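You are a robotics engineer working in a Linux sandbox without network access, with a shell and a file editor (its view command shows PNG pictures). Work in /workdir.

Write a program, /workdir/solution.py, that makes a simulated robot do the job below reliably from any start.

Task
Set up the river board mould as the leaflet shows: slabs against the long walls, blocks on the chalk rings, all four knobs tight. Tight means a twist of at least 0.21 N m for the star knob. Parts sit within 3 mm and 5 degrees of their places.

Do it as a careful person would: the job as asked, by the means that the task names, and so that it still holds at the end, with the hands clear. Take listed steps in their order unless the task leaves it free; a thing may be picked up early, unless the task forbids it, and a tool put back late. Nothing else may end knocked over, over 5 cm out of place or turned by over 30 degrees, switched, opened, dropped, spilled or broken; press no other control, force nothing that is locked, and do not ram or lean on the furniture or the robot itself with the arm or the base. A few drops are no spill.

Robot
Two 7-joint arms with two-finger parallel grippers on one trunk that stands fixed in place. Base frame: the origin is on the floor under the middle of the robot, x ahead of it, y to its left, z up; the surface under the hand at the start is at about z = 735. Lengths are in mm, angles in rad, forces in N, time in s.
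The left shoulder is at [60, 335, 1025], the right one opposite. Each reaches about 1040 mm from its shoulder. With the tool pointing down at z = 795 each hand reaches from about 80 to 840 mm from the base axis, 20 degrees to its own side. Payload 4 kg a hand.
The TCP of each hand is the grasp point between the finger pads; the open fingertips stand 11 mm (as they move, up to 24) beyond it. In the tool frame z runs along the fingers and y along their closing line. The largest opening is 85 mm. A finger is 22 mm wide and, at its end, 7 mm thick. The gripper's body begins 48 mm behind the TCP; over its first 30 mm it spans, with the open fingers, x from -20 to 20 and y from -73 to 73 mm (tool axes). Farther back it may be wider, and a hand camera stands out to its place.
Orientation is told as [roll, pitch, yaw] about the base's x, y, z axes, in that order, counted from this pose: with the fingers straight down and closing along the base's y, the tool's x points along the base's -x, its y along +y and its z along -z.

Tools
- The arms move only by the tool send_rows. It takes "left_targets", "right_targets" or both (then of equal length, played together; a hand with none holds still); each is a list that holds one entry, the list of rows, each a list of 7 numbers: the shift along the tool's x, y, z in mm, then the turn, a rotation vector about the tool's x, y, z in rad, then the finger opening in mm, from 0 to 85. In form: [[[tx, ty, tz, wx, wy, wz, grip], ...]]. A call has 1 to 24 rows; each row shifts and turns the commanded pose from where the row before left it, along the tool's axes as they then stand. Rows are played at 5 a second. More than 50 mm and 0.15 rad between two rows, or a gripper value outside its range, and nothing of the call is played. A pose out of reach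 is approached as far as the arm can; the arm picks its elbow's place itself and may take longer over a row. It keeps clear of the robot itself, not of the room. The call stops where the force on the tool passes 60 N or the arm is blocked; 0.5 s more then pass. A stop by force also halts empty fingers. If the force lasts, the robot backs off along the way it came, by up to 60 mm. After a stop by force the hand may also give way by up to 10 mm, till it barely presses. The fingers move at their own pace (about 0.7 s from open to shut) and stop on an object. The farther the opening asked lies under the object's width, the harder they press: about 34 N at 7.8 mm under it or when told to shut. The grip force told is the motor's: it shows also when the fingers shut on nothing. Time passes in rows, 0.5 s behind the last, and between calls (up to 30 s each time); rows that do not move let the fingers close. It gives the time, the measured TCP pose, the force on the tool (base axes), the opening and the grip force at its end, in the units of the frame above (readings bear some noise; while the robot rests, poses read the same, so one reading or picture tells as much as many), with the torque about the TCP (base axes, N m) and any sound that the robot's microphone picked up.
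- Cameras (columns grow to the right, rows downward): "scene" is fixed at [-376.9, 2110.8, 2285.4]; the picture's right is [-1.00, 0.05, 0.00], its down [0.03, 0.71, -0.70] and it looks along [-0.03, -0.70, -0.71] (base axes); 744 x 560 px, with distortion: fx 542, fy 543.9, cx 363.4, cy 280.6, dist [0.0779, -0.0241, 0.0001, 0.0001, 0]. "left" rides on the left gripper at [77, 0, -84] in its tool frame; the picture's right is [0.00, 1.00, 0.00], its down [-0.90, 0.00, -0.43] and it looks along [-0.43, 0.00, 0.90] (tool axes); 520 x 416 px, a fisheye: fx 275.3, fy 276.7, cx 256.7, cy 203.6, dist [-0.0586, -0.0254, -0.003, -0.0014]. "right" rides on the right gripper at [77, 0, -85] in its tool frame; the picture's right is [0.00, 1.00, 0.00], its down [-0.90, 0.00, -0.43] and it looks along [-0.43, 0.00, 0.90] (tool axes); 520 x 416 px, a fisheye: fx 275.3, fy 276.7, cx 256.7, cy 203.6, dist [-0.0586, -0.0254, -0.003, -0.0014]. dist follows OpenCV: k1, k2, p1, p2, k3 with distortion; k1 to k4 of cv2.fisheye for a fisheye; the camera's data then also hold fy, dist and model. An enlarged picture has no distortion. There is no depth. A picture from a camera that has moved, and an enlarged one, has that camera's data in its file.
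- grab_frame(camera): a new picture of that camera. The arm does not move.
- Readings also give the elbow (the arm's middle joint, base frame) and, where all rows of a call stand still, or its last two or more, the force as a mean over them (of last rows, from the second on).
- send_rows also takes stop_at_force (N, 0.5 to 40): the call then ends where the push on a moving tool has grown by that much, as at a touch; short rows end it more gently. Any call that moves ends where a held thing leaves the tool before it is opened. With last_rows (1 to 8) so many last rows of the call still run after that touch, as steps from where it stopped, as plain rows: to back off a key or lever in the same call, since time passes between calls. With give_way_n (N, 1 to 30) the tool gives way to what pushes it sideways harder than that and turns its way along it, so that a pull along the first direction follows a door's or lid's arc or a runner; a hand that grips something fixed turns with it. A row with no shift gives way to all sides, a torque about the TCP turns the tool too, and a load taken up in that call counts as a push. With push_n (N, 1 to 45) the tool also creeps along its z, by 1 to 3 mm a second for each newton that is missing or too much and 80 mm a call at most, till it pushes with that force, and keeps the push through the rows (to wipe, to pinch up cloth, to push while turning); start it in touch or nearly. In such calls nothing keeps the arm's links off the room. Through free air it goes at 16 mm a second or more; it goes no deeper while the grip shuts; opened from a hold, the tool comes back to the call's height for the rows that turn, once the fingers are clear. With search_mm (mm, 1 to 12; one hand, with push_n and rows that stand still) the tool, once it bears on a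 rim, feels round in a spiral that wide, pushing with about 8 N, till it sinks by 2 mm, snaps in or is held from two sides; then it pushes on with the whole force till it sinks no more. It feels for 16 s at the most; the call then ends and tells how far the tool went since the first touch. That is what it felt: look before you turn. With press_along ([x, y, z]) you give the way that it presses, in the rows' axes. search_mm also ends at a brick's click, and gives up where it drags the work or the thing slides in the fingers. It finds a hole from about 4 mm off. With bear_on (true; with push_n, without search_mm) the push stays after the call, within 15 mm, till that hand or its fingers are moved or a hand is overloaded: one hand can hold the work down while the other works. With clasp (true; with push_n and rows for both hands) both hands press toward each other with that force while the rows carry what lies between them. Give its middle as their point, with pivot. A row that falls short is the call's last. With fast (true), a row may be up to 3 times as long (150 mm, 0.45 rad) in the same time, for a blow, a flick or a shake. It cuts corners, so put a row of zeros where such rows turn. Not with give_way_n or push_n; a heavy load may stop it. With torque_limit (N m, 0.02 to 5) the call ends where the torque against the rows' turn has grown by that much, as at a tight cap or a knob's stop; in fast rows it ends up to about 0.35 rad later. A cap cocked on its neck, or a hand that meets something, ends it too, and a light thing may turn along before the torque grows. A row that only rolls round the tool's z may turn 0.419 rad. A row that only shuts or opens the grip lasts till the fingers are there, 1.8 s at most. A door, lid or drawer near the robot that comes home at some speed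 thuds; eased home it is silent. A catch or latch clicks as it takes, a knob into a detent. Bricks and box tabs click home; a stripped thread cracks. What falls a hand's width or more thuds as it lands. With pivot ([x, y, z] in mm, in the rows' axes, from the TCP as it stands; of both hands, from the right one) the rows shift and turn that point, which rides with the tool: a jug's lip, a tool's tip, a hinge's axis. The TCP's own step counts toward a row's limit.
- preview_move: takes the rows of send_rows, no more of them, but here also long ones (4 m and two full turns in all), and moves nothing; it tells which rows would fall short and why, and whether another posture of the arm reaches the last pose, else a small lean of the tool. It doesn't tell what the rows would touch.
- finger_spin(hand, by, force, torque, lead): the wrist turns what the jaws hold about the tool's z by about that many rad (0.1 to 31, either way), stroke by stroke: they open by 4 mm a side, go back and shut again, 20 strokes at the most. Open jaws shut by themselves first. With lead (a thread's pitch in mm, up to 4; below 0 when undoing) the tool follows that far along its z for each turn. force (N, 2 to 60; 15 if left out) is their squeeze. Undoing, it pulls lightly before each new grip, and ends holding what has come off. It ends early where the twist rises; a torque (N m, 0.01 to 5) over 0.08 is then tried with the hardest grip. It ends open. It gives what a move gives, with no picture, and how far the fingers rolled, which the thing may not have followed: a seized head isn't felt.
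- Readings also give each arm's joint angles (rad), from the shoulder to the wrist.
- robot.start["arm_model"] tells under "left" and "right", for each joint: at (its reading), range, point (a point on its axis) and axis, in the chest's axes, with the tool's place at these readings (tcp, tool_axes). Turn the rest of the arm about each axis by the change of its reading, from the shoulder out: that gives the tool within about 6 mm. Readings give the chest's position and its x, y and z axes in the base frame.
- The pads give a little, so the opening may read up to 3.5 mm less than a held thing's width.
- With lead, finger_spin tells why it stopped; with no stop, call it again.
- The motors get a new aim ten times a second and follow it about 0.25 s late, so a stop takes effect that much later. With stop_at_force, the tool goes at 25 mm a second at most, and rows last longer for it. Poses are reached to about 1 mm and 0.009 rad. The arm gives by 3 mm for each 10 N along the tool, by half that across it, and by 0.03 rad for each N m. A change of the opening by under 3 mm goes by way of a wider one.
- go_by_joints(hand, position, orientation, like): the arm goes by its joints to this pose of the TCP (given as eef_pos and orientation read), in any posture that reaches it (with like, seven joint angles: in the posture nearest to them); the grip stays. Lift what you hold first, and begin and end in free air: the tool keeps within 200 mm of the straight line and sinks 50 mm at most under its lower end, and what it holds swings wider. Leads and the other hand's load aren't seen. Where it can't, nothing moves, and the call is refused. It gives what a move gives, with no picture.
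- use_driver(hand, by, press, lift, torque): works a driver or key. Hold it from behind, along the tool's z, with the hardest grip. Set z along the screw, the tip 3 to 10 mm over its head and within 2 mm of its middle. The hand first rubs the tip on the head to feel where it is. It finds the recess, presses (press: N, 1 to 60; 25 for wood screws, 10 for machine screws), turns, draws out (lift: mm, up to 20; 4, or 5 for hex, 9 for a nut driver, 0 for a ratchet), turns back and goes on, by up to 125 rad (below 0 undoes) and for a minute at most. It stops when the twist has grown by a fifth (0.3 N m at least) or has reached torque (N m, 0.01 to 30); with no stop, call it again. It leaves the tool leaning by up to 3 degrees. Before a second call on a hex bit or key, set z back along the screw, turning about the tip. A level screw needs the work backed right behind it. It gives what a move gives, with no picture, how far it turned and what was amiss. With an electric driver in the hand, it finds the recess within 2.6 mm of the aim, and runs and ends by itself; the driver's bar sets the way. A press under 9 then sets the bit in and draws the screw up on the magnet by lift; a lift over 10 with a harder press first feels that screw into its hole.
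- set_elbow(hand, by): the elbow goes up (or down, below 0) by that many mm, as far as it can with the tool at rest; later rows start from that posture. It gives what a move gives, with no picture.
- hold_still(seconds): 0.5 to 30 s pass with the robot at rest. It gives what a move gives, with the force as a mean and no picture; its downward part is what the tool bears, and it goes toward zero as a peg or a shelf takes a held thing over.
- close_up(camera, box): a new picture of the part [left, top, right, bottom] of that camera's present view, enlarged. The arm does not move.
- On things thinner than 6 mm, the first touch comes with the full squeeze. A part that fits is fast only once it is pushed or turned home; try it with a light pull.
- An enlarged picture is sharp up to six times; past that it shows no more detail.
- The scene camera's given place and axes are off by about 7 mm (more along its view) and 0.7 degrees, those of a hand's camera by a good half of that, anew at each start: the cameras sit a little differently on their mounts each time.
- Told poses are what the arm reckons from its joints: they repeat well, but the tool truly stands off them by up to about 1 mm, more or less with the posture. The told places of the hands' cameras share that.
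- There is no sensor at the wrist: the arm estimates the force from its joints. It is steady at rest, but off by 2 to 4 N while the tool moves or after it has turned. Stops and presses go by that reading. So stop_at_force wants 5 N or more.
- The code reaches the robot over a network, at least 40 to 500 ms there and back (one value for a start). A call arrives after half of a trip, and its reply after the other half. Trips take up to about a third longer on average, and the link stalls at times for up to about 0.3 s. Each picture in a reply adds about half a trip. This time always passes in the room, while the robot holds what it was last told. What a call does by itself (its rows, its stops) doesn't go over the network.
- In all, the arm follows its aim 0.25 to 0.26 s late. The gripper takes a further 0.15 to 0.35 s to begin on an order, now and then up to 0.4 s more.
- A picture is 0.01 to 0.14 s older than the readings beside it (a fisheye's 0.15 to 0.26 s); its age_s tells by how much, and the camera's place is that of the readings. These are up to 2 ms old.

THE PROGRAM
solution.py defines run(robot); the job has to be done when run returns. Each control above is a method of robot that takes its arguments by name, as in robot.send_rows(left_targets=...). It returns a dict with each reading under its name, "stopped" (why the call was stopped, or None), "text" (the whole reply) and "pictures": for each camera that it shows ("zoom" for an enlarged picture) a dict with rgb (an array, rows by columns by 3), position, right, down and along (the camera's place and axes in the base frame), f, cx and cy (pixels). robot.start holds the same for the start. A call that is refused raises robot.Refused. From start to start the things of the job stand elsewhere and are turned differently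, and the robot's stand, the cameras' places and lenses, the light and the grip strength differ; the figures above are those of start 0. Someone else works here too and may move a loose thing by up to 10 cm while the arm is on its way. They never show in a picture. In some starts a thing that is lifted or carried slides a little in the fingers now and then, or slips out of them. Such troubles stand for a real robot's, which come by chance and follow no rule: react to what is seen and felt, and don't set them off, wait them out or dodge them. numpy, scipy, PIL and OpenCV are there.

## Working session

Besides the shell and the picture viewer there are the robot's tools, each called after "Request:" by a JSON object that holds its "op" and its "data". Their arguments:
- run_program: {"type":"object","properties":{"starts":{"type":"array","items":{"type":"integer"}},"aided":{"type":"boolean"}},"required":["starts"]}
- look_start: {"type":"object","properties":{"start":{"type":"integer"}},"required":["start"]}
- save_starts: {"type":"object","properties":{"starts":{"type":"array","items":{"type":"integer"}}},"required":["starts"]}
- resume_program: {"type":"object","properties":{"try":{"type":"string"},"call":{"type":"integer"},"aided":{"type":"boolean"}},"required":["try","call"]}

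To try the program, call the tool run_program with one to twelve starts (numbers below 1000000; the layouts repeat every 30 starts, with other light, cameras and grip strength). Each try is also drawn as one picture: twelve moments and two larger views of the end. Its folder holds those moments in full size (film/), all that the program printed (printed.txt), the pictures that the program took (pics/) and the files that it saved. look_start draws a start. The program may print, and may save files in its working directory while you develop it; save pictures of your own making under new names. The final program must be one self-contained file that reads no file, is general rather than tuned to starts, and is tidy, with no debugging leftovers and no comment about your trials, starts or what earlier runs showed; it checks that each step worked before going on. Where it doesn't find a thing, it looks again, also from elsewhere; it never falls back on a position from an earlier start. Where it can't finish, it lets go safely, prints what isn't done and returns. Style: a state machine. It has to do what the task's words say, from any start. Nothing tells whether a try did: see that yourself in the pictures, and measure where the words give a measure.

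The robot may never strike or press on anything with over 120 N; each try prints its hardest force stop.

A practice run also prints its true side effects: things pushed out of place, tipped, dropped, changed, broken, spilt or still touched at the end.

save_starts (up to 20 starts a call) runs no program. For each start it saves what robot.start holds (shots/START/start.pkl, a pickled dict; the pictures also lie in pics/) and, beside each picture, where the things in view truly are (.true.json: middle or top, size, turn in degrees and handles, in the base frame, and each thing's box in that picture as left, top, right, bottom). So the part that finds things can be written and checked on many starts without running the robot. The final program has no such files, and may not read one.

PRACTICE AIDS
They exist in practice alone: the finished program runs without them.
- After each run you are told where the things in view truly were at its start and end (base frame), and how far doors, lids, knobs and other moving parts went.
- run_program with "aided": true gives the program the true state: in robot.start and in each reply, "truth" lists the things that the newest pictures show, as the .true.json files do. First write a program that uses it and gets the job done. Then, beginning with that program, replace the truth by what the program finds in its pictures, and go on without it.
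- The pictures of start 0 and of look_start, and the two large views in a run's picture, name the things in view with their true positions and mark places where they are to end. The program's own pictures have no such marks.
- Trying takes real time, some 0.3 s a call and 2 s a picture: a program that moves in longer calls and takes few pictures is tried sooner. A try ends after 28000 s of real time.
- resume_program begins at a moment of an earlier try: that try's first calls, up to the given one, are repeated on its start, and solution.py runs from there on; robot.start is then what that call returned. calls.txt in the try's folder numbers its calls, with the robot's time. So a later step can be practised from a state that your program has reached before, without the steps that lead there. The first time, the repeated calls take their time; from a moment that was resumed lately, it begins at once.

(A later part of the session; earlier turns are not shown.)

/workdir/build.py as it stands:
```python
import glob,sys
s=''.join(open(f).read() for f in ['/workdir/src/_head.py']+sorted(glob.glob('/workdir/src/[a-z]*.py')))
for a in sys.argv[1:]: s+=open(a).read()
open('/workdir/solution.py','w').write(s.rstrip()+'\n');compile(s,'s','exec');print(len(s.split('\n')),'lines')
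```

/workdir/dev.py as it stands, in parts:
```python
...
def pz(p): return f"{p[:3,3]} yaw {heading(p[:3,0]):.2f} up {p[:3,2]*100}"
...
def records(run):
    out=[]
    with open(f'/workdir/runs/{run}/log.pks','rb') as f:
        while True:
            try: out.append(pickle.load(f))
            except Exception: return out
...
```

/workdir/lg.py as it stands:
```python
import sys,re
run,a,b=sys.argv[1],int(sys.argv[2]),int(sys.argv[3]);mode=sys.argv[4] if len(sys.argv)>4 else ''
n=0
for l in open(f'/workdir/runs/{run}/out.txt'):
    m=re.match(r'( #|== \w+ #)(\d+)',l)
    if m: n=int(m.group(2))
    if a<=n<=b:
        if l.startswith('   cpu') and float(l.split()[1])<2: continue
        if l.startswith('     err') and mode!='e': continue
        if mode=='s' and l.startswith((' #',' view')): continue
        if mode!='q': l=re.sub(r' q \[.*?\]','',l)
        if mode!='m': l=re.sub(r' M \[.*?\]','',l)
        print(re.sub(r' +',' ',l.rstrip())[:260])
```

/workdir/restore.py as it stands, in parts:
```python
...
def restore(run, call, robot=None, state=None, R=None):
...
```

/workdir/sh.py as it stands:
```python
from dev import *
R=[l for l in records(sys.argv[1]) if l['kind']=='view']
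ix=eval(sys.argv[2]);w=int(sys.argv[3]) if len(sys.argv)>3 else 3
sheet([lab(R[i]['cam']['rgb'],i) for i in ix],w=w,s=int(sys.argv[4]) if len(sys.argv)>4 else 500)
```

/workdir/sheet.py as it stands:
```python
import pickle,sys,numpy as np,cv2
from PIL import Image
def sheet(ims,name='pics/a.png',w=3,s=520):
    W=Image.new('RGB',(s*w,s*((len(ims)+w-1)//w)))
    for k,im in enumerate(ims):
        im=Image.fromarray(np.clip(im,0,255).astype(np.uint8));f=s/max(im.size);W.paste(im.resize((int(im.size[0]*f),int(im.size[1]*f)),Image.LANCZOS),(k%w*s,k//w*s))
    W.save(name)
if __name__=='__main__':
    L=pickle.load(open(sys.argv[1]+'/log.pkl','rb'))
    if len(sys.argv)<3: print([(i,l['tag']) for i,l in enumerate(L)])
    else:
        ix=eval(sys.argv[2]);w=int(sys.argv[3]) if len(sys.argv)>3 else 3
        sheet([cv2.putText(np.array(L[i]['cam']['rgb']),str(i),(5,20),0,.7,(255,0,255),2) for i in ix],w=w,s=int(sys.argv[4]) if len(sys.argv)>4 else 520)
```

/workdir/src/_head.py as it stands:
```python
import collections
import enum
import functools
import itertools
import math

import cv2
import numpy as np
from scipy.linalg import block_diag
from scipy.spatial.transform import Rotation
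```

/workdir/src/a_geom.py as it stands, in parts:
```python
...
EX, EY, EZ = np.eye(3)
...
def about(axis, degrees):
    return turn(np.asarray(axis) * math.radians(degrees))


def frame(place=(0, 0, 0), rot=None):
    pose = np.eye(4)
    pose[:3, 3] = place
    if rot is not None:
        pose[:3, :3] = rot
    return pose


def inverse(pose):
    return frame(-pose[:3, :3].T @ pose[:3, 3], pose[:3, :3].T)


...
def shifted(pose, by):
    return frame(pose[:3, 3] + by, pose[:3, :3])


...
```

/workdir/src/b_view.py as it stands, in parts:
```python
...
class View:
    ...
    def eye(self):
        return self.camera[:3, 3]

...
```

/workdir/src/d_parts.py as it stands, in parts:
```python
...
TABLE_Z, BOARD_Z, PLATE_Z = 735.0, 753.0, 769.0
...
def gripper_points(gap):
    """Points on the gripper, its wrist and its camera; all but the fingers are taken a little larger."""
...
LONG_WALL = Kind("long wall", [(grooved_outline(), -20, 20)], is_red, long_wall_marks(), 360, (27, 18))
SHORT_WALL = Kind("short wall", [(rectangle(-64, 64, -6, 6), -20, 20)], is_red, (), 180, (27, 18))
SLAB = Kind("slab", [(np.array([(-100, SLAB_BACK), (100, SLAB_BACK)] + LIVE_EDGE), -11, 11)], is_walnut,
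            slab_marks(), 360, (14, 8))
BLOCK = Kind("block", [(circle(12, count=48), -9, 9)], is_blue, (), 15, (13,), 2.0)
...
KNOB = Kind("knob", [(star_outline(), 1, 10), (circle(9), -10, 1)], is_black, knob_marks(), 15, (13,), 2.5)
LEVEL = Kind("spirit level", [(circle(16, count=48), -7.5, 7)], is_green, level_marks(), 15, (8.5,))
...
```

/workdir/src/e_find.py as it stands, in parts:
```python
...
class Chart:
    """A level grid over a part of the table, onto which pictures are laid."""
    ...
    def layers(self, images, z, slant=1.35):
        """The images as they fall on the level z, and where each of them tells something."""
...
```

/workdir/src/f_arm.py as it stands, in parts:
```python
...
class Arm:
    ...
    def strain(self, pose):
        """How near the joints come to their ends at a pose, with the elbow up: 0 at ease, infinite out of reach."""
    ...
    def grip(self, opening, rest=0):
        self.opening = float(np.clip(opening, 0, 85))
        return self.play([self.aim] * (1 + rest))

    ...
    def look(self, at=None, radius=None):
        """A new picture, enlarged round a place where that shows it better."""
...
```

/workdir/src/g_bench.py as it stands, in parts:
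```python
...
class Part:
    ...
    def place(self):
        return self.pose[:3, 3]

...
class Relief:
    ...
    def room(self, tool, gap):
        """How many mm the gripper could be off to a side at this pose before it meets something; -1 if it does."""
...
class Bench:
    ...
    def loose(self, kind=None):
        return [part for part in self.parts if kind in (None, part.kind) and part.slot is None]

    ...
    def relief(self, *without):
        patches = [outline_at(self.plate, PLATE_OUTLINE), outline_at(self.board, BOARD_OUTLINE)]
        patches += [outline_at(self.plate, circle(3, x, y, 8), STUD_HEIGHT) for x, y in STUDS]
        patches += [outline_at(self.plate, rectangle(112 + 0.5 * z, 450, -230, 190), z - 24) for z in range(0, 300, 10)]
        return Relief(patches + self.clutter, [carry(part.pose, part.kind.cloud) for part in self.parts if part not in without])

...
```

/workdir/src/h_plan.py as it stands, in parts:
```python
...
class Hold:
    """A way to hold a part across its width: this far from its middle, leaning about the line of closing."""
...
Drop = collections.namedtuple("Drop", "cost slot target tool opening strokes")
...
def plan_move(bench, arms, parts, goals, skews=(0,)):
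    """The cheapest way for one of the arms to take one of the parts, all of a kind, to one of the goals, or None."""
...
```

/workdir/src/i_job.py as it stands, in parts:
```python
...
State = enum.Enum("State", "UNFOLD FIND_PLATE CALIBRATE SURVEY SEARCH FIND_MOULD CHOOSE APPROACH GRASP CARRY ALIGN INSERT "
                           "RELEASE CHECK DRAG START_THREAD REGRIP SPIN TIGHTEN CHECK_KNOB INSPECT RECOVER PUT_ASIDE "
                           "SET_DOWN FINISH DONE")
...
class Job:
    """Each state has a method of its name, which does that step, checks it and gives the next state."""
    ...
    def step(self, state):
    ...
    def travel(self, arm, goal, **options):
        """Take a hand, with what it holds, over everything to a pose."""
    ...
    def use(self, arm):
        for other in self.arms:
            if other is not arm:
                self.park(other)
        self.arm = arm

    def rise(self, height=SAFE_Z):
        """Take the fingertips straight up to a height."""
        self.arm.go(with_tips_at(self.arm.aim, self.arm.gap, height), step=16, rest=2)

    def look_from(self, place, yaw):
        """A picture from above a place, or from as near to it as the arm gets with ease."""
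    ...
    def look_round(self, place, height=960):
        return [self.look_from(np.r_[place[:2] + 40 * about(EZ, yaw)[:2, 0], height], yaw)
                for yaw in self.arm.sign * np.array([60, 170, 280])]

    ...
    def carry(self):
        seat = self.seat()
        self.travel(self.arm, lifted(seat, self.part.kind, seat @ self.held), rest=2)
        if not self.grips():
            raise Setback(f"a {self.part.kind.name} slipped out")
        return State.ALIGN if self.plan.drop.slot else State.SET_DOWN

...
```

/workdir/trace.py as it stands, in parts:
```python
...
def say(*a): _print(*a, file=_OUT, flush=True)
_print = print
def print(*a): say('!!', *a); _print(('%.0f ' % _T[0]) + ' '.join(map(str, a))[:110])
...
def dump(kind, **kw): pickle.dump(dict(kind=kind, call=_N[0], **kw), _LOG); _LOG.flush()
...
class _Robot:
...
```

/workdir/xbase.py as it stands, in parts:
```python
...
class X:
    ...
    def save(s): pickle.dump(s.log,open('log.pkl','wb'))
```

```bash
cd /workdir && for r in 139 140 142; do echo "=== $r"; n=$(grep -n -m1 'a pose was out of reach' runs/024_start$r/out.txt | cut -d: -f1); sed -n "$((n-6)),$((n+9))p" runs/024_start$r/out.txt | grep -v 'cpu\|view\|  err' | sed -E 's/ M \[[^]]*\]//; s/ F \[[^]]*\]//; s/  */ /g' | cut -c1-340; done; python lg.py 024_start133 138 146 | cut -c1-170; grep -n 'def view_no\|view ' runs/024_start133/out.txt | sed -n '48,54p'
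```

```text
=== 139
== CHOOSE #734 t 1416
 plan spirit level [ 286.92 -227.6 747.92] yaw 11.0 up [-99.85 5.42 -0.26] r0.68 left cost 7.3 hold [12.59 0. 19.36] lean 45 open 32/48/44 None
== APPROACH #734 t 1416
 #735 1424.3 go<travel l [344.8, -160.6, 879.5] [0.0, -0.476, 1.554] gap 47.7 0.1 q [1.19 1.14 0.14 0.58 0.09 1.85 0.5 ] 
 #736 1426.3 go<travel l [309.3, -191.6, 876.6] [0.005, -0.621, 0.803] gap 47.7 0.0 q [1.42 1.06 0.12 0.85 0.4 1.6 0.93] left hand out of reach, approached as far as the arm can: row 7 (row 7: the arm would meet the other arm; short by 6.0 mm and 0.087 rad)
!! APPROACH: a pose was out of reach
 plan spirit level [ 286.92 -227.6 747.92] yaw 11.0 up [-99.85 5.42 -0.26] r0.68 left cost 7.3 hold [12.59 0. 19.36] lean 45 open 32/48/44 None
== RECOVER #736 t 1426
 #737 1427.0 grip<recover l [309.4, -191.5, 876.6] [0.005, -0.621, 0.804] gap 47.7 0.0 q [1.42 1.06 0.12 0.85 0.4 1.6 0.93] 
 #738 1427.8 go<rise l [309.4, -191.4, 876.6] [0.005, -0.621, 0.804] gap 47.7 0.0 q [1.42 1.06 0.12 0.85 0.4 1.6 0.93] left hand out of reach, approached as far as the arm can: row 1 (row 1: the arm would meet the other arm; short by 4.0 mm and 0.0 rad)
!! RECOVER: a pose was out of reach
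 spirit level [-241.7 -221.4 -21.15] yaw 19.4 up [-99.84 5.58 -0.25] r0.68 None | plate [528.26 -5.8 769.02] yaw 0.1 up [ -0 
=== 140
== APPROACH #484 t 924
 #485 931.4 raise_elbow<travel r [511.6, 49.0, 889.1] [0.0, 0.002, -0.9] gap 40.8 0.0 q [ 0.57 0.81 -0.26 1.17 0.2 1.19 1.42] right hand out of reach, approached as far as the arm can: row 1
 #486 935.8 go<travel r [480.9, -470.0, 1000.6] [-0.005, -0.003, -1.568] gap 40.8 0.1 q [-0.35 0.36 -0.04 1.56 0.02 1.22 1.88] 
 #487 941.6 go<travel l [320.8, -208.9, 845.1] [-0.043, -0.766, 0.244] gap 48.5 0.0 q [ 1.14 1.07 -0.7 1.32 1.35 1.51 0.75] left hand out of reach, approached as far as the arm can: row 23 (row 23: the arm would meet the other arm; short by 10.0 mm and 0.0 rad)
!! APPROACH: a pose was out of reach
 plan knob [ 338.57 -209.21 747.61] yaw -79.6 up [-97.68 -21.33 2.03] r0.66 left cost 10.8 hold [17.56 0. 16.58] lean 45 open 32/48/44 None
== RECOVER #487 t 942
 #488 942.4 grip<recover l [320.9, -208.9, 845.1] [-0.045, -0.764, 0.244] gap 48.5 0.1 q [ 1.14 1.07 -0.7 1.32 1.35 1.51 0.75] 
 #489 944.4 go<rise l [321.8, -208.9, 894.5] [-0.045, -0.764, 0.244] gap 48.5 0.1 q [ 1.14 0.99 -0.72 1.29 1.31 1.56 0.83] 
 knob [-239.44 -203.89 -21.48] yaw -79.3 up [-97.59 -21.73 2.01] r0.66 None | plate [578.84 -6.29 769.01] yaw -0.2 up [ 
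=== 142
== CHOOSE #612 t 1323
 plan knob [-22.6 -39.8 754.6] yaw -137.2 up [-76.44 7.14 64.07] r0.59 left cost 5.5 hold [ 3.08 0. 20.49] lean 10 open 32/48/44 None
== APPROACH #612 t 1323
 #613 1339.7 go<travel l [140.4, -21.7, 914.6] [0.07, -0.354, 2.243] gap 48.4 0.2 q [ 1.37 0.5 0.25 1.73 -0.28 1.27 -0.11] 
 #614 1343.9 go<travel l [33.7, -37.7, 889.5] [0.124, -0.553, 0.728] gap 48.4 0.1 q [ 1.5 0.77 -0.52 1.52 0.45 1.52 0.22] left hand out of reach, approached as far as the arm can: row 12 (row 12: the arm would meet the robot's body; short by 4.0 mm and 0.052 rad)
!! APPROACH: a pose was out of reach
 plan knob [-22.6 -39.8 754.6] yaw -137.2 up [-76.44 7.14 64.07] r0.59 left cost 5.5 hold [ 3.08 0. 20.49] lean 10 open 32/48/44 None
== RECOVER #614 t 1344
 #615 1344.8 grip<recover l [34.1, -37.2, 889.4] [0.124, -0.553, 0.73] gap 48.4 0.1 q [ 1.5 0.77 -0.52 1.53 0.45 1.52 0.22] 
 #616 1346.0 go<rise l [34.4, -37.1, 897.0] [0.124, -0.553, 0.73] gap 48.4 0.1 q [ 1.5 0.76 -0.52 1.52 0.44 1.54 0.23] 
 knob [-551.92 -34.95 -14.42] yaw -137.3 up [-76.44 7.25 64.07] r0.59 None | plate [529.27 -4.11 769.01] yaw 0.1 up [ 0 
== CHOOSE #138 t 364
 plan slab [549.21 43.87 780. ] yaw 90.4 up [ -0. 0. 100.] r0.83 left cost 1.3 hold [ 0. 1.15 18.62] lean 0 open 48/60/52 far slab
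== DRAG #138 t 364
 #139 370.4 go<travel l [546.1, 44.0, 864.6] [-0.004, 0.002, -3.133] F [-1.6, -2.6, 2.8] gap 39.5 0.2
 view 49 drag<<module> l fisheye
 #141 375.8 sink<drag l [546.9, 43.8, 813.4] [0.0, 0.0, -3.133] F [1.4, 1.8, 4.4] gap 39.9 0.3 stopped in row 15 (left hand): the force on the tool changed by as much as 
 #142 378.2 drag<<module> l [567.5, 44.5, 813.4] [0.0, -0.002, -3.135] F [0.9, 0.4, 4.0] gap 39.5 0.1
 #143 380.4 go<drag l [567.7, 44.6, 820.3] [0.002, 0.0, -3.135] F [1.2, -0.1, 0.5] gap 39.5 0.0
 #144 382.8 go<rise l [567.1, 44.6, 873.1] [0.002, 0.0, -3.135] F [1.7, 1.6, 2.0] gap 39.5 0.1
 slab [37. 0. 11.] yaw 90.0 up [ -0. -0. 100.] r0.86 None | plate [529.91 44.26 769. ] yaw 0.4 up [ -0
== CHECK #144 t 383
 view 50 look_at<check l fisheye
 slab [31.6 -0.1 11. ] yaw -91.9 up [ 0. 0. 100.] r0.51 None | plate [530.67 43.96 769. ] yaw 0.5 up [ -0
== CHOOSE #145 t 383
 plan slab [ 510.69 -261.7 763.99] yaw -0.2 up [ -0. -0. 100.] r0.67 right cost 1.1 hold [ 0. 1.15 18.62] lean 0 open 48/64/54 far slab
== APPROACH #145 t 383
 #146 389.2 go<travel l [480.5, 470.3, 1000.2] [-0.003, 0.0, 1.571] F [3.0, 1.4, 0.1] gap 39.5 0.2
355: view 47 align<<module> l fisheye
378: view 48 look_at<check l fisheye
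387: view 49 drag<<module> l fisheye
399: view 50 look_at<check l fisheye
410: view 51 look_at<approach r fisheye
419: view 52 look_at<approach r fisheye
428: view 53 look_at<approach r fisheye
```

```bash
cd /workdir && n=$(grep -n -m1 'CARRY: the arm' runs/024_start143/out.txt | cut -d: -f1); sed -n "$((n-8)),$((n+75))p" runs/024_start143/out.txt | grep -v 'cpu\|  err\|go<travel\|part \(knob\|block\|clamp\|spirit\)' | sed -E 's/ M \[[^]]*\]//; s/ q \[[^]]*\]//; s/  */ /g' | cut -c1-200 | head -40; grep '^== ' runs/024_start143/out.txt | tail -32 | awk '{printf "%s%s ", $2,$3}'
```

```text
 view 70 look_at<grasp r fisheye
 #232 511.9 go<grasp r [638.2, -362.9, 819.6] [0.002, -0.171, 3.126] F [0.8, 1.7, -4.0] gap 43.9 27.1 
 slab [ -16.36 -306.95 -4.94] yaw -0.0 up [ -0.11 0.45 100. ] r0.74 None | plate [579.58 -54.08 769. ] yaw -0.7 up [ - 
== CARRY #232 t 512
!! CARRY: the arm was stopped on its way
 slab [ -16.36 -306.95 -4.94] yaw -0.0 up [ -0.11 0.45 100. ] r0.74 None | plate [579.58 -54.08 769. ] yaw -0.7 up [ - 
== RECOVER #233 t 516
 #234 517.0 grip<recover r [559.0, -138.7, 924.9] [0.012, -0.176, 1.613] F [4.0, 0.3, 0.7] gap 32.0 0.0 
 #235 518.3 go<rise r [559.0, -138.7, 924.9] [0.012, -0.176, 1.613] F [4.2, 0.6, 0.8] gap 32.0 0.1 
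 slab [-23.7 -5.11 131.42] yaw -86.6 up [ 1.55 -0.11 99.99] r0.74 None | plate [579.58 -54.08 769. ] yaw -0.7 up [ - 
== SEARCH #235 t 518
 view 71 look_from<look_round r fisheye
 view 72 look_from<look_round r fisheye
 view 73 look_from<look_round r fisheye
 plate [579.58 -54.08 769. ] yaw -0.7 up [ -0. 0.01 100. ]
 part slab [ 457.38 -169.78 788.84] yaw -14.4 up [-6.02 -7.03 99.57] 0.40
== CHOOSE #242 t 539
 plan slab [ 457.38 -169.78 788.84] yaw -14.4 up [-6.02 -7.03 99.57] r0.40 right cost 9.7 hold [-39.13 -4. 25.12] lean -20 open 38/54/42 near slab
== APPROACH #242 t 539
 view 74 look_at<approach r fisheye
 plan slab [ 457.38 -169.78 788.84] yaw -14.4 up [-6.02 -7.03 99.57] r0.40 right cost 9.7 hold [-39.13 -4. 25.12] lean -20 open 38/54/42 near slab
== SEARCH #244 t 550
 view 75 look_from<look_round r fisheye
 view 76 look_from<look_round r fisheye
 view 77 look_from<look_round r fisheye
 plate [579.58 -54.08 769. ] yaw -0.7 up [ -0. 0.01 100. ]
== CHOOSE #251 t 568
 plan slab [ 457.38 -169.78 788.84] yaw -14.4 up [-6.02 -7.03 99.57] r0.40 right cost 9.7 hold [-39.13 -4. 25.12] lean -20 open 38/54/42 near slab
== SURVEY #251 t 568
 view 78 look_from<look_from_station r fisheye
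RELEASE#196 CHECK#198 CHOOSE#199 APPROACH#199 GRASP#202 CARRY#207 ALIGN#208 INSERT#212 RELEASE#215 CHECK#217 CHOOSE#218 DRAG#218 CHECK#224 CHOOSE#225 APPROACH#225 GRASP#227 CARRY#232 RECOVER#233 SEARCH#235 CHOOSE#242 APPROACH#242 SEARCH#244 CHOOSE#251 SURVEY#251 CHOOSE#292 SURVEY#292 CHOOSE#332 SURVEY#332 CHOOSE#371 SURVEY#371 CHOOSE#410 FINISH#410 
```

```bash
cd /workdir && python sh.py 024_start143 "[71,72,73,74,75,76]" 3 520
```

```text
(no output)
```

View /workdir/pics/a.png

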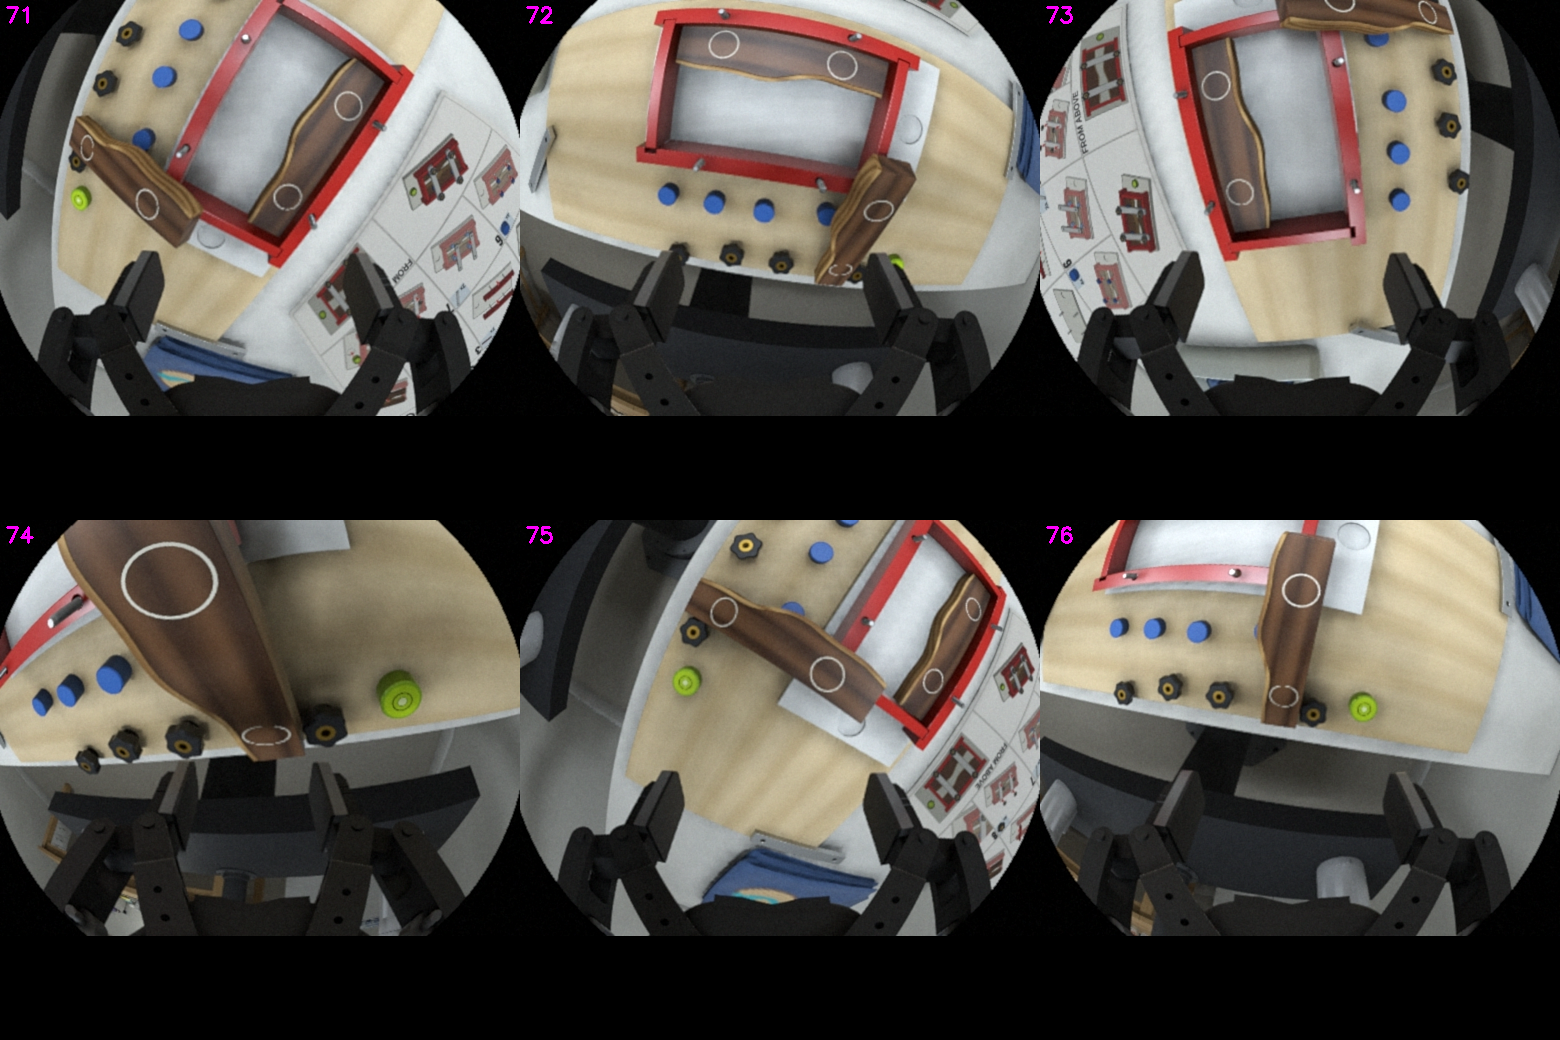

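```bash
cd /workdir && show(){ r=$1; pat=$2; b=$3; a=$4; n=$(grep -n -m1 "$pat" runs/$r/out.txt | cut -d: -f1); echo "=== $r"; sed -n "$((n-b)),$((n+a))p" runs/$r/out.txt | grep -v 'cpu' | sed -E 's/ M \[[^]]*\]//; s/ q \[[^]]*\]//; s/  */ /g; s/\| plate.*//' | cut -c1-190; }; show 024_start137 'short wall did not' 26 1;  show 024_start143 'short wall did not' 22 1; show 024_start138 'did not meet' 19 1; show 024_start135 'did not close' 17 0
```

```text
=== 024_start137
 err [ 0.1 0.04 -0.5 ] [-0.01 0.18 0.01] 5
 short wall [ 20.41 280.08 4.59] yaw -0.1 up [-7.63 -4.41 99.61] r0.87 None 
== CARRY #142 t 308
 #143 312.6 go<travel l [663.4, -163.6, 912.8] [0.0, 0.349, 3.14] F [1.1, -1.2, -0.6] gap 12.0 34.8 
 err [-0.85 -0.56 -1.44] [-0.04 -0.06 0.07] 20
 short wall [ 20.41 280.08 4.59] yaw -0.1 up [-7.63 -4.41 99.61] r0.87 None 
== ALIGN #143 t 313
 view 48 align<<module> l fisheye
 held shift [-0.01 0.1 0.01] turn [ 0.04 -0.01 -0.13] r0.95
 #145 315.4 go<align l [664.2, -163.0, 850.9] [0.0, 0.349, 3.14] F [-1.1, -0.6, 0.2] gap 12.0 34.9 
 err [-0.66 -0.23 -0.88] [-0.04 -0.05 -0.14] 9
 view 49 align<<module> l fisheye
 held shift [ 0.04 -0.03 0.01] turn [ 0.01 -0. 0.02] r0.95
 #147 316.5 go<settle l [664.3, -162.8, 851.3] [-0.002, 0.349, 3.14] F [-1.2, -0.2, -0.3] gap 12.0 35.2 
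 err [-0.64 0.07 -0.47] [ 0.08 -0.05 -0.17] 1
 short wall [ -0.26 -108.57 66.14] yaw 0.1 up [ -0.09 0.03 100. ] r0.95 None 
== INSERT #147 t 316
 #148 317.2 sink<insert l [665.4, -162.3, 847.0] [0.0, 0.349, 3.14] F [0.3, -0.1, -1.0] gap 12.0 35.1 
 err [ 0.46 0.57 -0.77] [-0.03 -0.05 -0.21] 1
 #149 322.4 wriggle<insert l [664.9, -162.8, 840.6] [0.0, 0.349, 3.14] F [0.8, 0.0, -0.2] gap 12.0 35.3 
 err [-0.04 0.07 -0.17] [-0.03 -0.05 -0.21] 22
 #150 324.9 sink<insert l [665.4, -163.4, 808.2] [0.0, 0.367, -3.142] F [-1.0, 1.8, 5.0] gap 12.0 34.7 
 err [ 0.46 -0.53 5.43] [-0.02 -1.08 -0.14] 10
!! INSERT: the short wall did not go down
 short wall [ -0.26 -108.57 66.14] yaw 0.1 up [ -0.09 0.03 100. ] r0.95 None 
=== 024_start143
 #132 302.2 go<travel l [579.7, 53.3, 915.3] [-0.003, 0.174, -3.131] F [0.2, 0.4, -1.4] gap 12.0 26.8 
 err [0.31 0.22 0.16] [0.2 0.14 0.26] 16
 short wall [ 99.59 276.88 4.39] yaw 5.4 up [24.67 1.36 96.9 ] r0.69 None 
== ALIGN #132 t 302
 view 45 align<<module> l fisheye
 held shift [-0.01 -0.11 0.01] turn [-0. -0.01 0.02] r0.93
 #134 305.3 go<align l [578.5, 52.0, 852.7] [-0.003, 0.173, -3.131] F [0.4, 1.4, -0.8] gap 12.0 26.6 
 err [-0.01 -0.33 0.04] [0.19 0.2 0.2 ] 9
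 view 46 align<<module> l fisheye
 held shift [-0.01 -0.01 0.01] turn [ 0. -0.01 0.02] r0.92
 #136 306.8 go<settle l [578.8, 51.9, 852.7] [0.007, 0.174, -3.131] F [-0.7, 1.0, -0.2] gap 12.0 26.7 
 err [ 0.23 -0.67 0.03] [-0.36 0.14 -0.26] 1
 short wall [ 1.2 107.03 67.02] yaw 0.7 up [ 0.37 -0.36 100. ] r0.92 None 
== INSERT #136 t 307
 #137 307.6 sink<insert l [579.2, 52.9, 848.9] [0.005, 0.174, -3.129] F [1.5, -0.9, 0.0] gap 12.0 26.3 
 err [0.63 0.33 0.23] [-0.25 0.14 -0.12] 1
 #138 312.7 wriggle<insert l [579.3, 52.2, 845.1] [-0.004, 0.188, -3.131] F [-1.4, 1.3, 3.3] gap 12.0 26.7 
 err [ 0.73 -0.37 3.43] [ 0.27 -0.65 -0.14] 22
 #139 315.1 sink<insert l [578.6, 52.1, 820.1] [0.0, 0.182, -3.13] F [-0.7, 0.1, 3.0] gap 12.0 26.5 stopped in row 8 (left hand): the force on the tool changed by as much as was asked; the c
 err [ 0.03 -0.47 16.43] [ 0.04 -0.31 -0.13] 10
!! INSERT: the short wall did not go down
 short wall [ 1.2 107.03 67.02] yaw 0.7 up [ 0.37 -0.36 100. ] r0.92 None 
=== 024_start138
 err [-1.03 0.18 0.39] [ 0.19 -0.18 -0.02] 21
 knob [-221.3 -41.14 1.11] yaw 89.8 up [ 2.28 -7.26 99.71] r0.72 None 
== ALIGN #569 t 1199
 view 142 align<<module> r fisheye
 view 143 look_at<align r zoom
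 held shift [-0.21 -0.79 0.23] turn [-0.09 -0.01 0.25] r0.91
 #572 1201.3 go<align r [698.0, -59.8, 881.5] [0.009, -0.005, -0.122] F [-1.7, 2.0, -1.3] gap 27.7 30.6 
 err [0.43 0.37 0.33] [ 0.28 -0.19 -0.02] 5
 view 144 align<<module> r fisheye
 view 145 look_at<align r zoom
 held shift [-0.63 -0.05 -0.38] turn [ 0.25 -0.05 -0.07] r0.92
 #575 1203.2 go<settle r [697.4, -60.7, 880.6] [0.002, 0.0, -0.122] F [-0.7, 2.0, -2.5] gap 27.7 30.5 
 err [ 0.01 -0.09 -0.2 ] [-0.33 0.12 -0.02] 1
 knob [ 68.68 -54.19 91.71] yaw 172.5 up [ -0.37 -0.06 100. ] r0.92 None 
== INSERT #575 t 1203
 #576 1205.3 sink<insert r [697.1, -60.7, 868.2] [0.007, -0.006, -0.122] F [-0.7, 0.1, 0.9] gap 27.7 30.0 stopped in row 7 (right hand): the force on the tool changed by as much as was asked
 err [-0.29 -0.09 10.4 ] [-0.09 -0.26 -0.02] 7
!! INSERT: the knob did not meet its stud
 knob [ 68.68 -54.19 91.71] yaw 172.5 up [ -0.37 -0.06 100. ] r0.92 None 
=== 024_start135
== CHOOSE #194 t 398
 plan block [450.45 24.79 761.99] yaw -1.6 up [ 0. -0. 100.] r0.77 right cost 0.8 hold [ 0. 0. 20.3] lean 0 open 24/40/36 far right block
== APPROACH #194 t 398
 #195 402.3 go<travel r [450.3, 25.0, 834.9] [0.0, -0.004, 3.119] F [-0.6, -0.6, -0.3] gap 39.6 0.1 
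 err [-0.15 0.21 0. ] [0.01 0.23 0.3 ] 11
 view 66 look_at<approach r zoom
 plan block [449.77 26.29 762. ] yaw -1.5 up [ 0. -0. 100.] r0.77 right cost 0.7 hold [ 0. 0. 20.3] lean 0 open 24/40/36 far right block
== GRASP #196 t 402
 #197 403.7 go<settle r [449.5, 26.4, 835.1] [0.0, -0.004, 3.119] F [-0.2, -0.2, -0.7] gap 39.6 0.2 
 err [-0.27 0.11 0.2 ] [0.01 0.23 0.17] 1
 #198 406.7 grasp<<module> r [449.9, 26.4, 781.7] [0.0, -0.004, 3.119] F [-0.2, 0.7, -0.1] gap 39.6 0.0 
 err [ 0.13 0.11 -0.6 ] [0.01 0.23 0.17] 12
 #199 408.1 grip<grasp r [449.4, 26.2, 781.7] [0.0, 0.002, 3.112] F [0.0, -0.2, 0.9] gap 11.6 0.1 
 err [-0.37 -0.09 -0.6 ] [-0. -0.11 -0.23] 1
!! GRASP: the fingers did not close on a block
```

```bash
cd /workdir && cat > t28.py <<'E'
from dev import *
ims=[]
for run in ('024_start137','024_start140','024_start142','024_start139'):
    R=records(run);c=[l for l in R if l['kind']=='job' and l['state']=='CHOOSE'][0]['call']
    job,state,rec=restore(run,c,R=R);b=job.bench
    print(run,'board',pz(b.board)[:40],'plate',b.plate[:2,3],[(p.place.round(),round(p.tilt),round(p.rating,2)) for p in b.loose(KNOB)+b.loose(LEVEL)])
    x0=b.board[0,3]
    ch=Chart(job.views,(x0-280,b.board[1,3]-400),(x0-80,b.board[1,3]+400),1.0)
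    L,S=ch.layers([v.rgb for v in job.views],TABLE_Z+2)
    d=np.array([np.linalg.norm(ch.xy-v.eye[:2],axis=2) for v in job.views])+1e4*~S
    im=np.take_along_axis(L,d.argmin(0)[None,...,None],0)[0].clip(0,255).astype(np.uint8).copy()
    for k in range(0,200,20): cv2.putText(im,str(k-280),(0,k+4),0,.3,(255,0,255),1);im[k,30:40]=(255,0,255)
    ims.append(im)
from PIL import Image
Image.fromarray(np.vstack(ims)).resize((1200,1200)).save('pics/a.png')
E
python t28.py; n=$(grep -n -m1 'did not close' runs/024_start137/out.txt | cut -d: -f1); sed -n "$((n-22)),$((n))p" runs/024_start137/out.txt | grep -v 'cpu\|  err' | sed -E 's/ M \[[^]]*\]//; s/ q \[[^]]*\]//; s/  */ /g; s/\| plate.*//' | cut -c1-190
```

```text
024_start137 board [619.96 -74.78 753.  ] yaw 0.04 up [  0. plate [680.63 -55.41] [(array([ 506., -235.,  763.]), 0, np.float64(0.63)), (array([456.,  53., 762.]), 2, np.float64(0.58)), (array([487., -20., 763.]), 0, np.float64(0.54)), (array([ 431., -128.,  749.]), 68, np.float64(0.51)), (array([ 499., -302.,  760.]), 0, np.float64(0.68))]
024_start140 board [520.3  -25.59 752.99] yaw -0.16 up [  0 plate [580.23  -6.36] [(array([ 339., -209.,  748.]), 89, np.float64(0.66)), (array([ 373., -107.,  763.]), 0, np.float64(0.64)), (array([392., 110., 763.]), 0, np.float64(0.61)), (array([330.,  33., 748.]), 94, np.float64(0.6)), (array([ 401., -160.,  760.]), 0, np.float64(0.75))]
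024_start142 board [470.6  -24.85 752.99] yaw 0.11 up [ -0. plate [530.6   -3.99] [(array([290., -35., 749.]), 93, np.float64(0.62)), (array([ 309., -179.,  763.]), 0, np.float64(0.6)), (array([338.,  95., 763.]), 0, np.float64(0.6)), (array([311., -87., 763.]), 0, np.float64(0.59)), (array([ 360., -284.,  760.]), 0, np.float64(0.67))]
024_start139 board [469.52 -26.04 752.99] yaw 0.01 up [ -0. plate [529.95  -5.2 ] [(array([323.,  45., 763.]), 0, np.float64(0.65)), (array([337., -37., 763.]), 0, np.float64(0.61)), (array([333., 146., 763.]), 0, np.float64(0.57)), (array([ 350., -158.,  763.]), 0, np.float64(0.56)), (array([ 287., -228.,  748.]), 90, np.float64(0.68))]
== CHOOSE #659 t 1266
 plan knob [ 431.48 -127.85 748.98] yaw -155.9 up [-88.28 28.05 37.68] r0.51 left cost 14.1 hold [12.56 0. 16.58] lean 45 open 32/48/44 None
== APPROACH #659 t 1266
 #660 1273.5 go<travel r [480.3, -470.1, 999.4] [0.0, -0.004, -1.569] F [-1.6, 1.0, -0.4] gap 40.8 0.0 
 #661 1279.3 go<travel l [423.0, -119.5, 837.2] [-0.061, -0.4, -0.26] F [0.4, -3.6, 1.7] gap 48.4 0.0 
 #662 1280.1 go<travel l [423.2, -119.4, 837.5] [-0.061, -0.4, -0.258] F [0.5, -3.5, 1.3] gap 48.4 0.1 
 view 144 look_at<approach l zoom
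 plan knob [ 428.55 -126.66 754.12] yaw -99.5 up [-97.39 22.48 -3.29] r0.66 left cost 11.3 hold [20.38 0. 13.41] lean 60 open 32/48/44 None
== GRASP #663 t 1280
 #664 1283.2 go<settle l [415.1, -124.7, 836.4] [0.03, -0.551, -0.241] F [1.7, -3.2, -0.4] gap 48.4 0.1 
 #665 1284.0 go<settle l [415.1, -126.0, 836.5] [0.03, -0.551, -0.241] F [1.3, -2.6, -1.0] gap 48.4 0.0 
 #666 1287.4 grasp<<module> l [414.1, -124.4, 773.5] [0.037, -0.558, -0.244] F [0.1, -0.4, 0.2] gap 48.4 0.0 
 #667 1289.2 grip<grasp l [413.7, -124.4, 775.6] [0.033, -0.56, -0.244] F [-1.0, 1.2, 1.9] gap 23.6 11.3 
!! GRASP: the fingers did not close on a knob
```

View /workdir/pics/a.png

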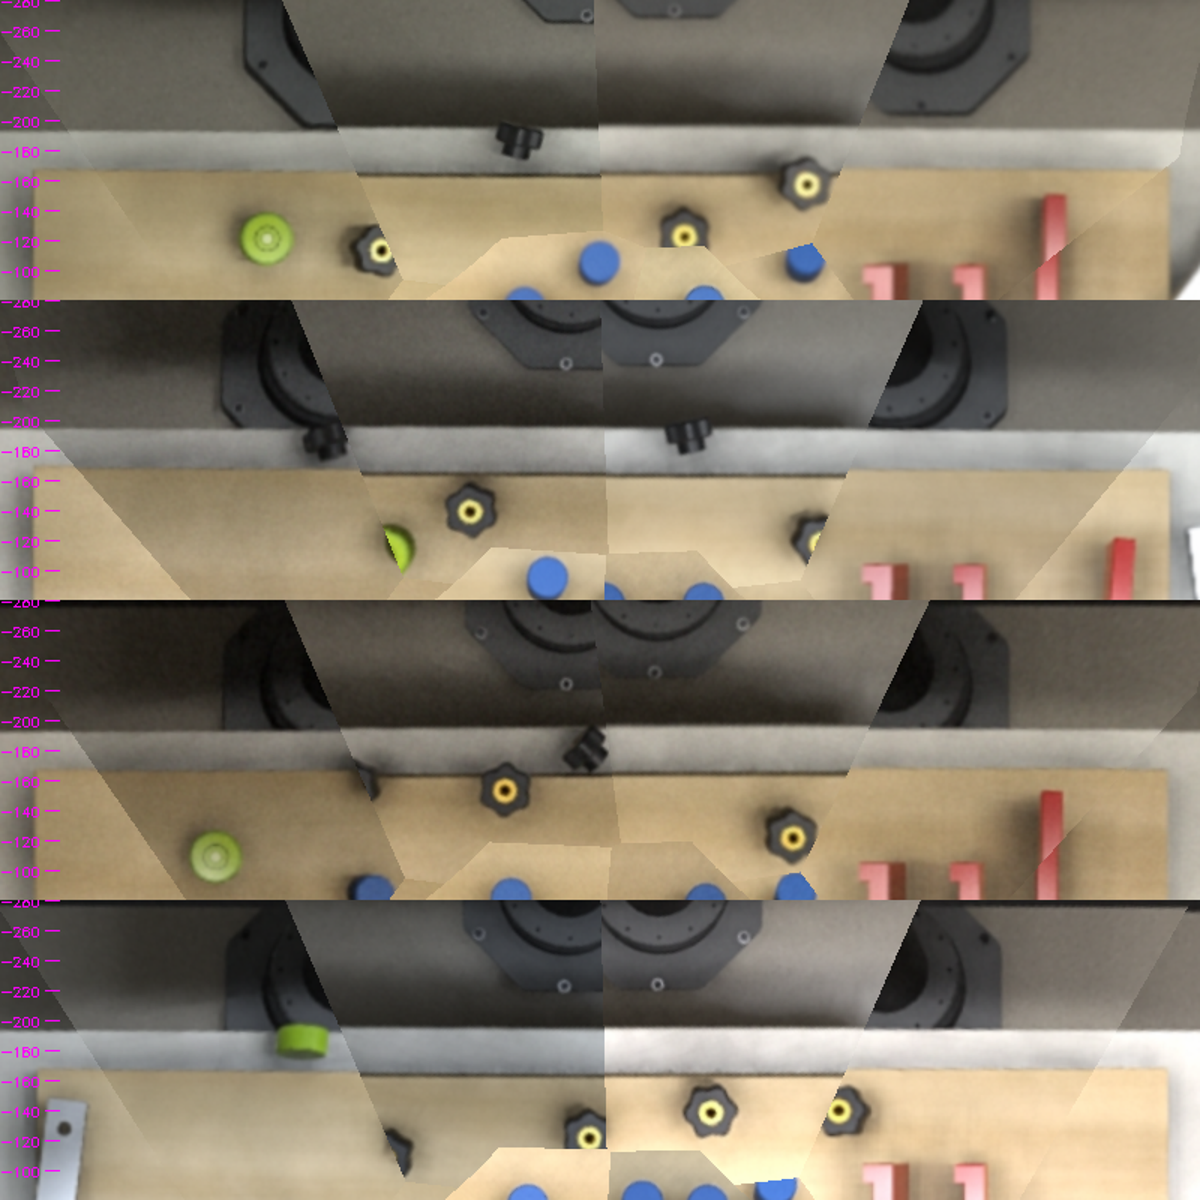

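```bash
cd /workdir && cat > xm.py <<'E'

# ---- dev: tumble parts on purpose
_holds0 = holds
def _truth(job):
    r = job.robot.grab_frame(camera='scene'); return r.get('truth')
def tumble(job, part, lean, axis, angle, spot, h, offset=None, yaws=range(0, 360, 15)):
    global holds
    kind = part.kind
    offs = [offset] if offset is not None else [0]
    hs = [Hold(kind, f, o, lean, kind.depths[-1]) for f in (0, 180) for o in offs]
    holds = lambda k, *a: hs if k is kind else _holds0(k, *a)
    global plan_drop
    pd = plan_drop
    plan_drop = lambda *a: Drop(*([0, None, part.pose, part.pose, 50] + [None] * (len(Drop._fields) - 5)))
    try:
        job.part = part; job.plan = plan_move(job.bench, job.arms, [part], [(None, part.pose)])
        if not job.plan: print('no plan', kind.name); return
        state = State.APPROACH
        while state in (State.APPROACH, State.GRASP): state = job.step(state)
        if state is not State.CARRY: print('no grasp', kind.name, state); job.step(State.RECOVER); return
    finally: holds = _holds0; plan_drop = pd
    arm = job.arm; opts = []
    for yaw in yaws:
        rot = about(EZ, yaw) @ arm.aim[:3, :3] @ about(axis, angle)
        tool = frame([0, 0, 0], rot); p = tool @ job.held
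        low = min(carry(p, kind.cloud)[:, 2].min() - h, carry(tool, gripper_points(50))[:, 2].min() - 12)
        tool = shifted(tool, np.r_[spot[:2] - p[:2, 3], spot[2] - low])
        opts.append((arm.strain(tool) + arm.strain(shifted(tool, 80 * EZ)) + (5 if job.bench.relief(part).room(tool, 50) < 3 else 0), yaw, tool))
    c, yaw, tool = min(opts, key=lambda o: o[0]); say('tumble', kind.name, c, yaw)
    try: job.travel(arm, tool)
    except Setback as e: print('tumble', kind.name, e)
    arm.grip(min(85, arm.gap + 22), 3); job.held = None; part.pose = arm.tool @ inverse(arm.tool) @ frame([*spot[:2], spot[2] + kind.height / 2])
    job.rise(930); job.spots.append((kind, np.array(spot)))
def mess(job):
    b = job.bench; P = lambda x, y, z=0: carry(b.plate, [x, y, z]); job.spots = []
    L = lambda k: [p for p in b.loose(k) if p.tilt < 5]
    kn = L(KNOB); bl = L(BLOCK); sw = L(SHORT_WALL); lw = L(LONG_WALL); sl = L(SLAB); lv = L(LEVEL)
    v = int(abs(job.robot.start['left_eef_pos'][0] * 10)) % 2
    for part, a in [(lv[0], (60, EY, -140, P(-20, -120), 5)), (kn[0], (60, EY, -140, P(0, 100), 5)), (kn[1], (30, EY, -75, P(-160, -290, -16), 3)),
                    (bl[0], (45, EY, -90, P(30, -60), 2)), (sw[0], (0, EX, 38, P(-150, 330, -16), 3, None, (0, 180))),
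                    (lw[0], (0, EX, 38 * (2 * v - 1), P(-50, 180, -16), 3, None, (0, 180))), (sl[0], (40, EY, -115, P(0, 30), 2, 60 * (2 * v - 1)))]:
        try: tumble(job, part, *a)
        except Setback as e: print('mess', part.kind.name, e)
def run(robot):
    job, state = Job(_Robot(robot)), State.UNFOLD
    while state is not State.CHOOSE: state = job.step(state)
    mess(job)
    job.step(State.SURVEY)
    T = _truth(job); dump('truth', things=T)
    names = {}
    for t in T:
        if t.get('tilt', 0) > 10:
            c = np.array(t['centre']); say('truth', t); _print(t['name'][:12], t['centre'], t['yaw'], t['tilt'])
            job.use(job.arms[int(c[1] < 0)]); n = _N[1]
            job.look_round(c)
            job.look_from(np.r_[c[:2], 850], 150 * job.arm.sign); job.arm.look(c, 44)
            dump('case', thing=t, views=list(range(n, _N[1])))
    job.step(State.FINISH)
E
python build.py trace.py xm.py
```

```text
2189 lines
```

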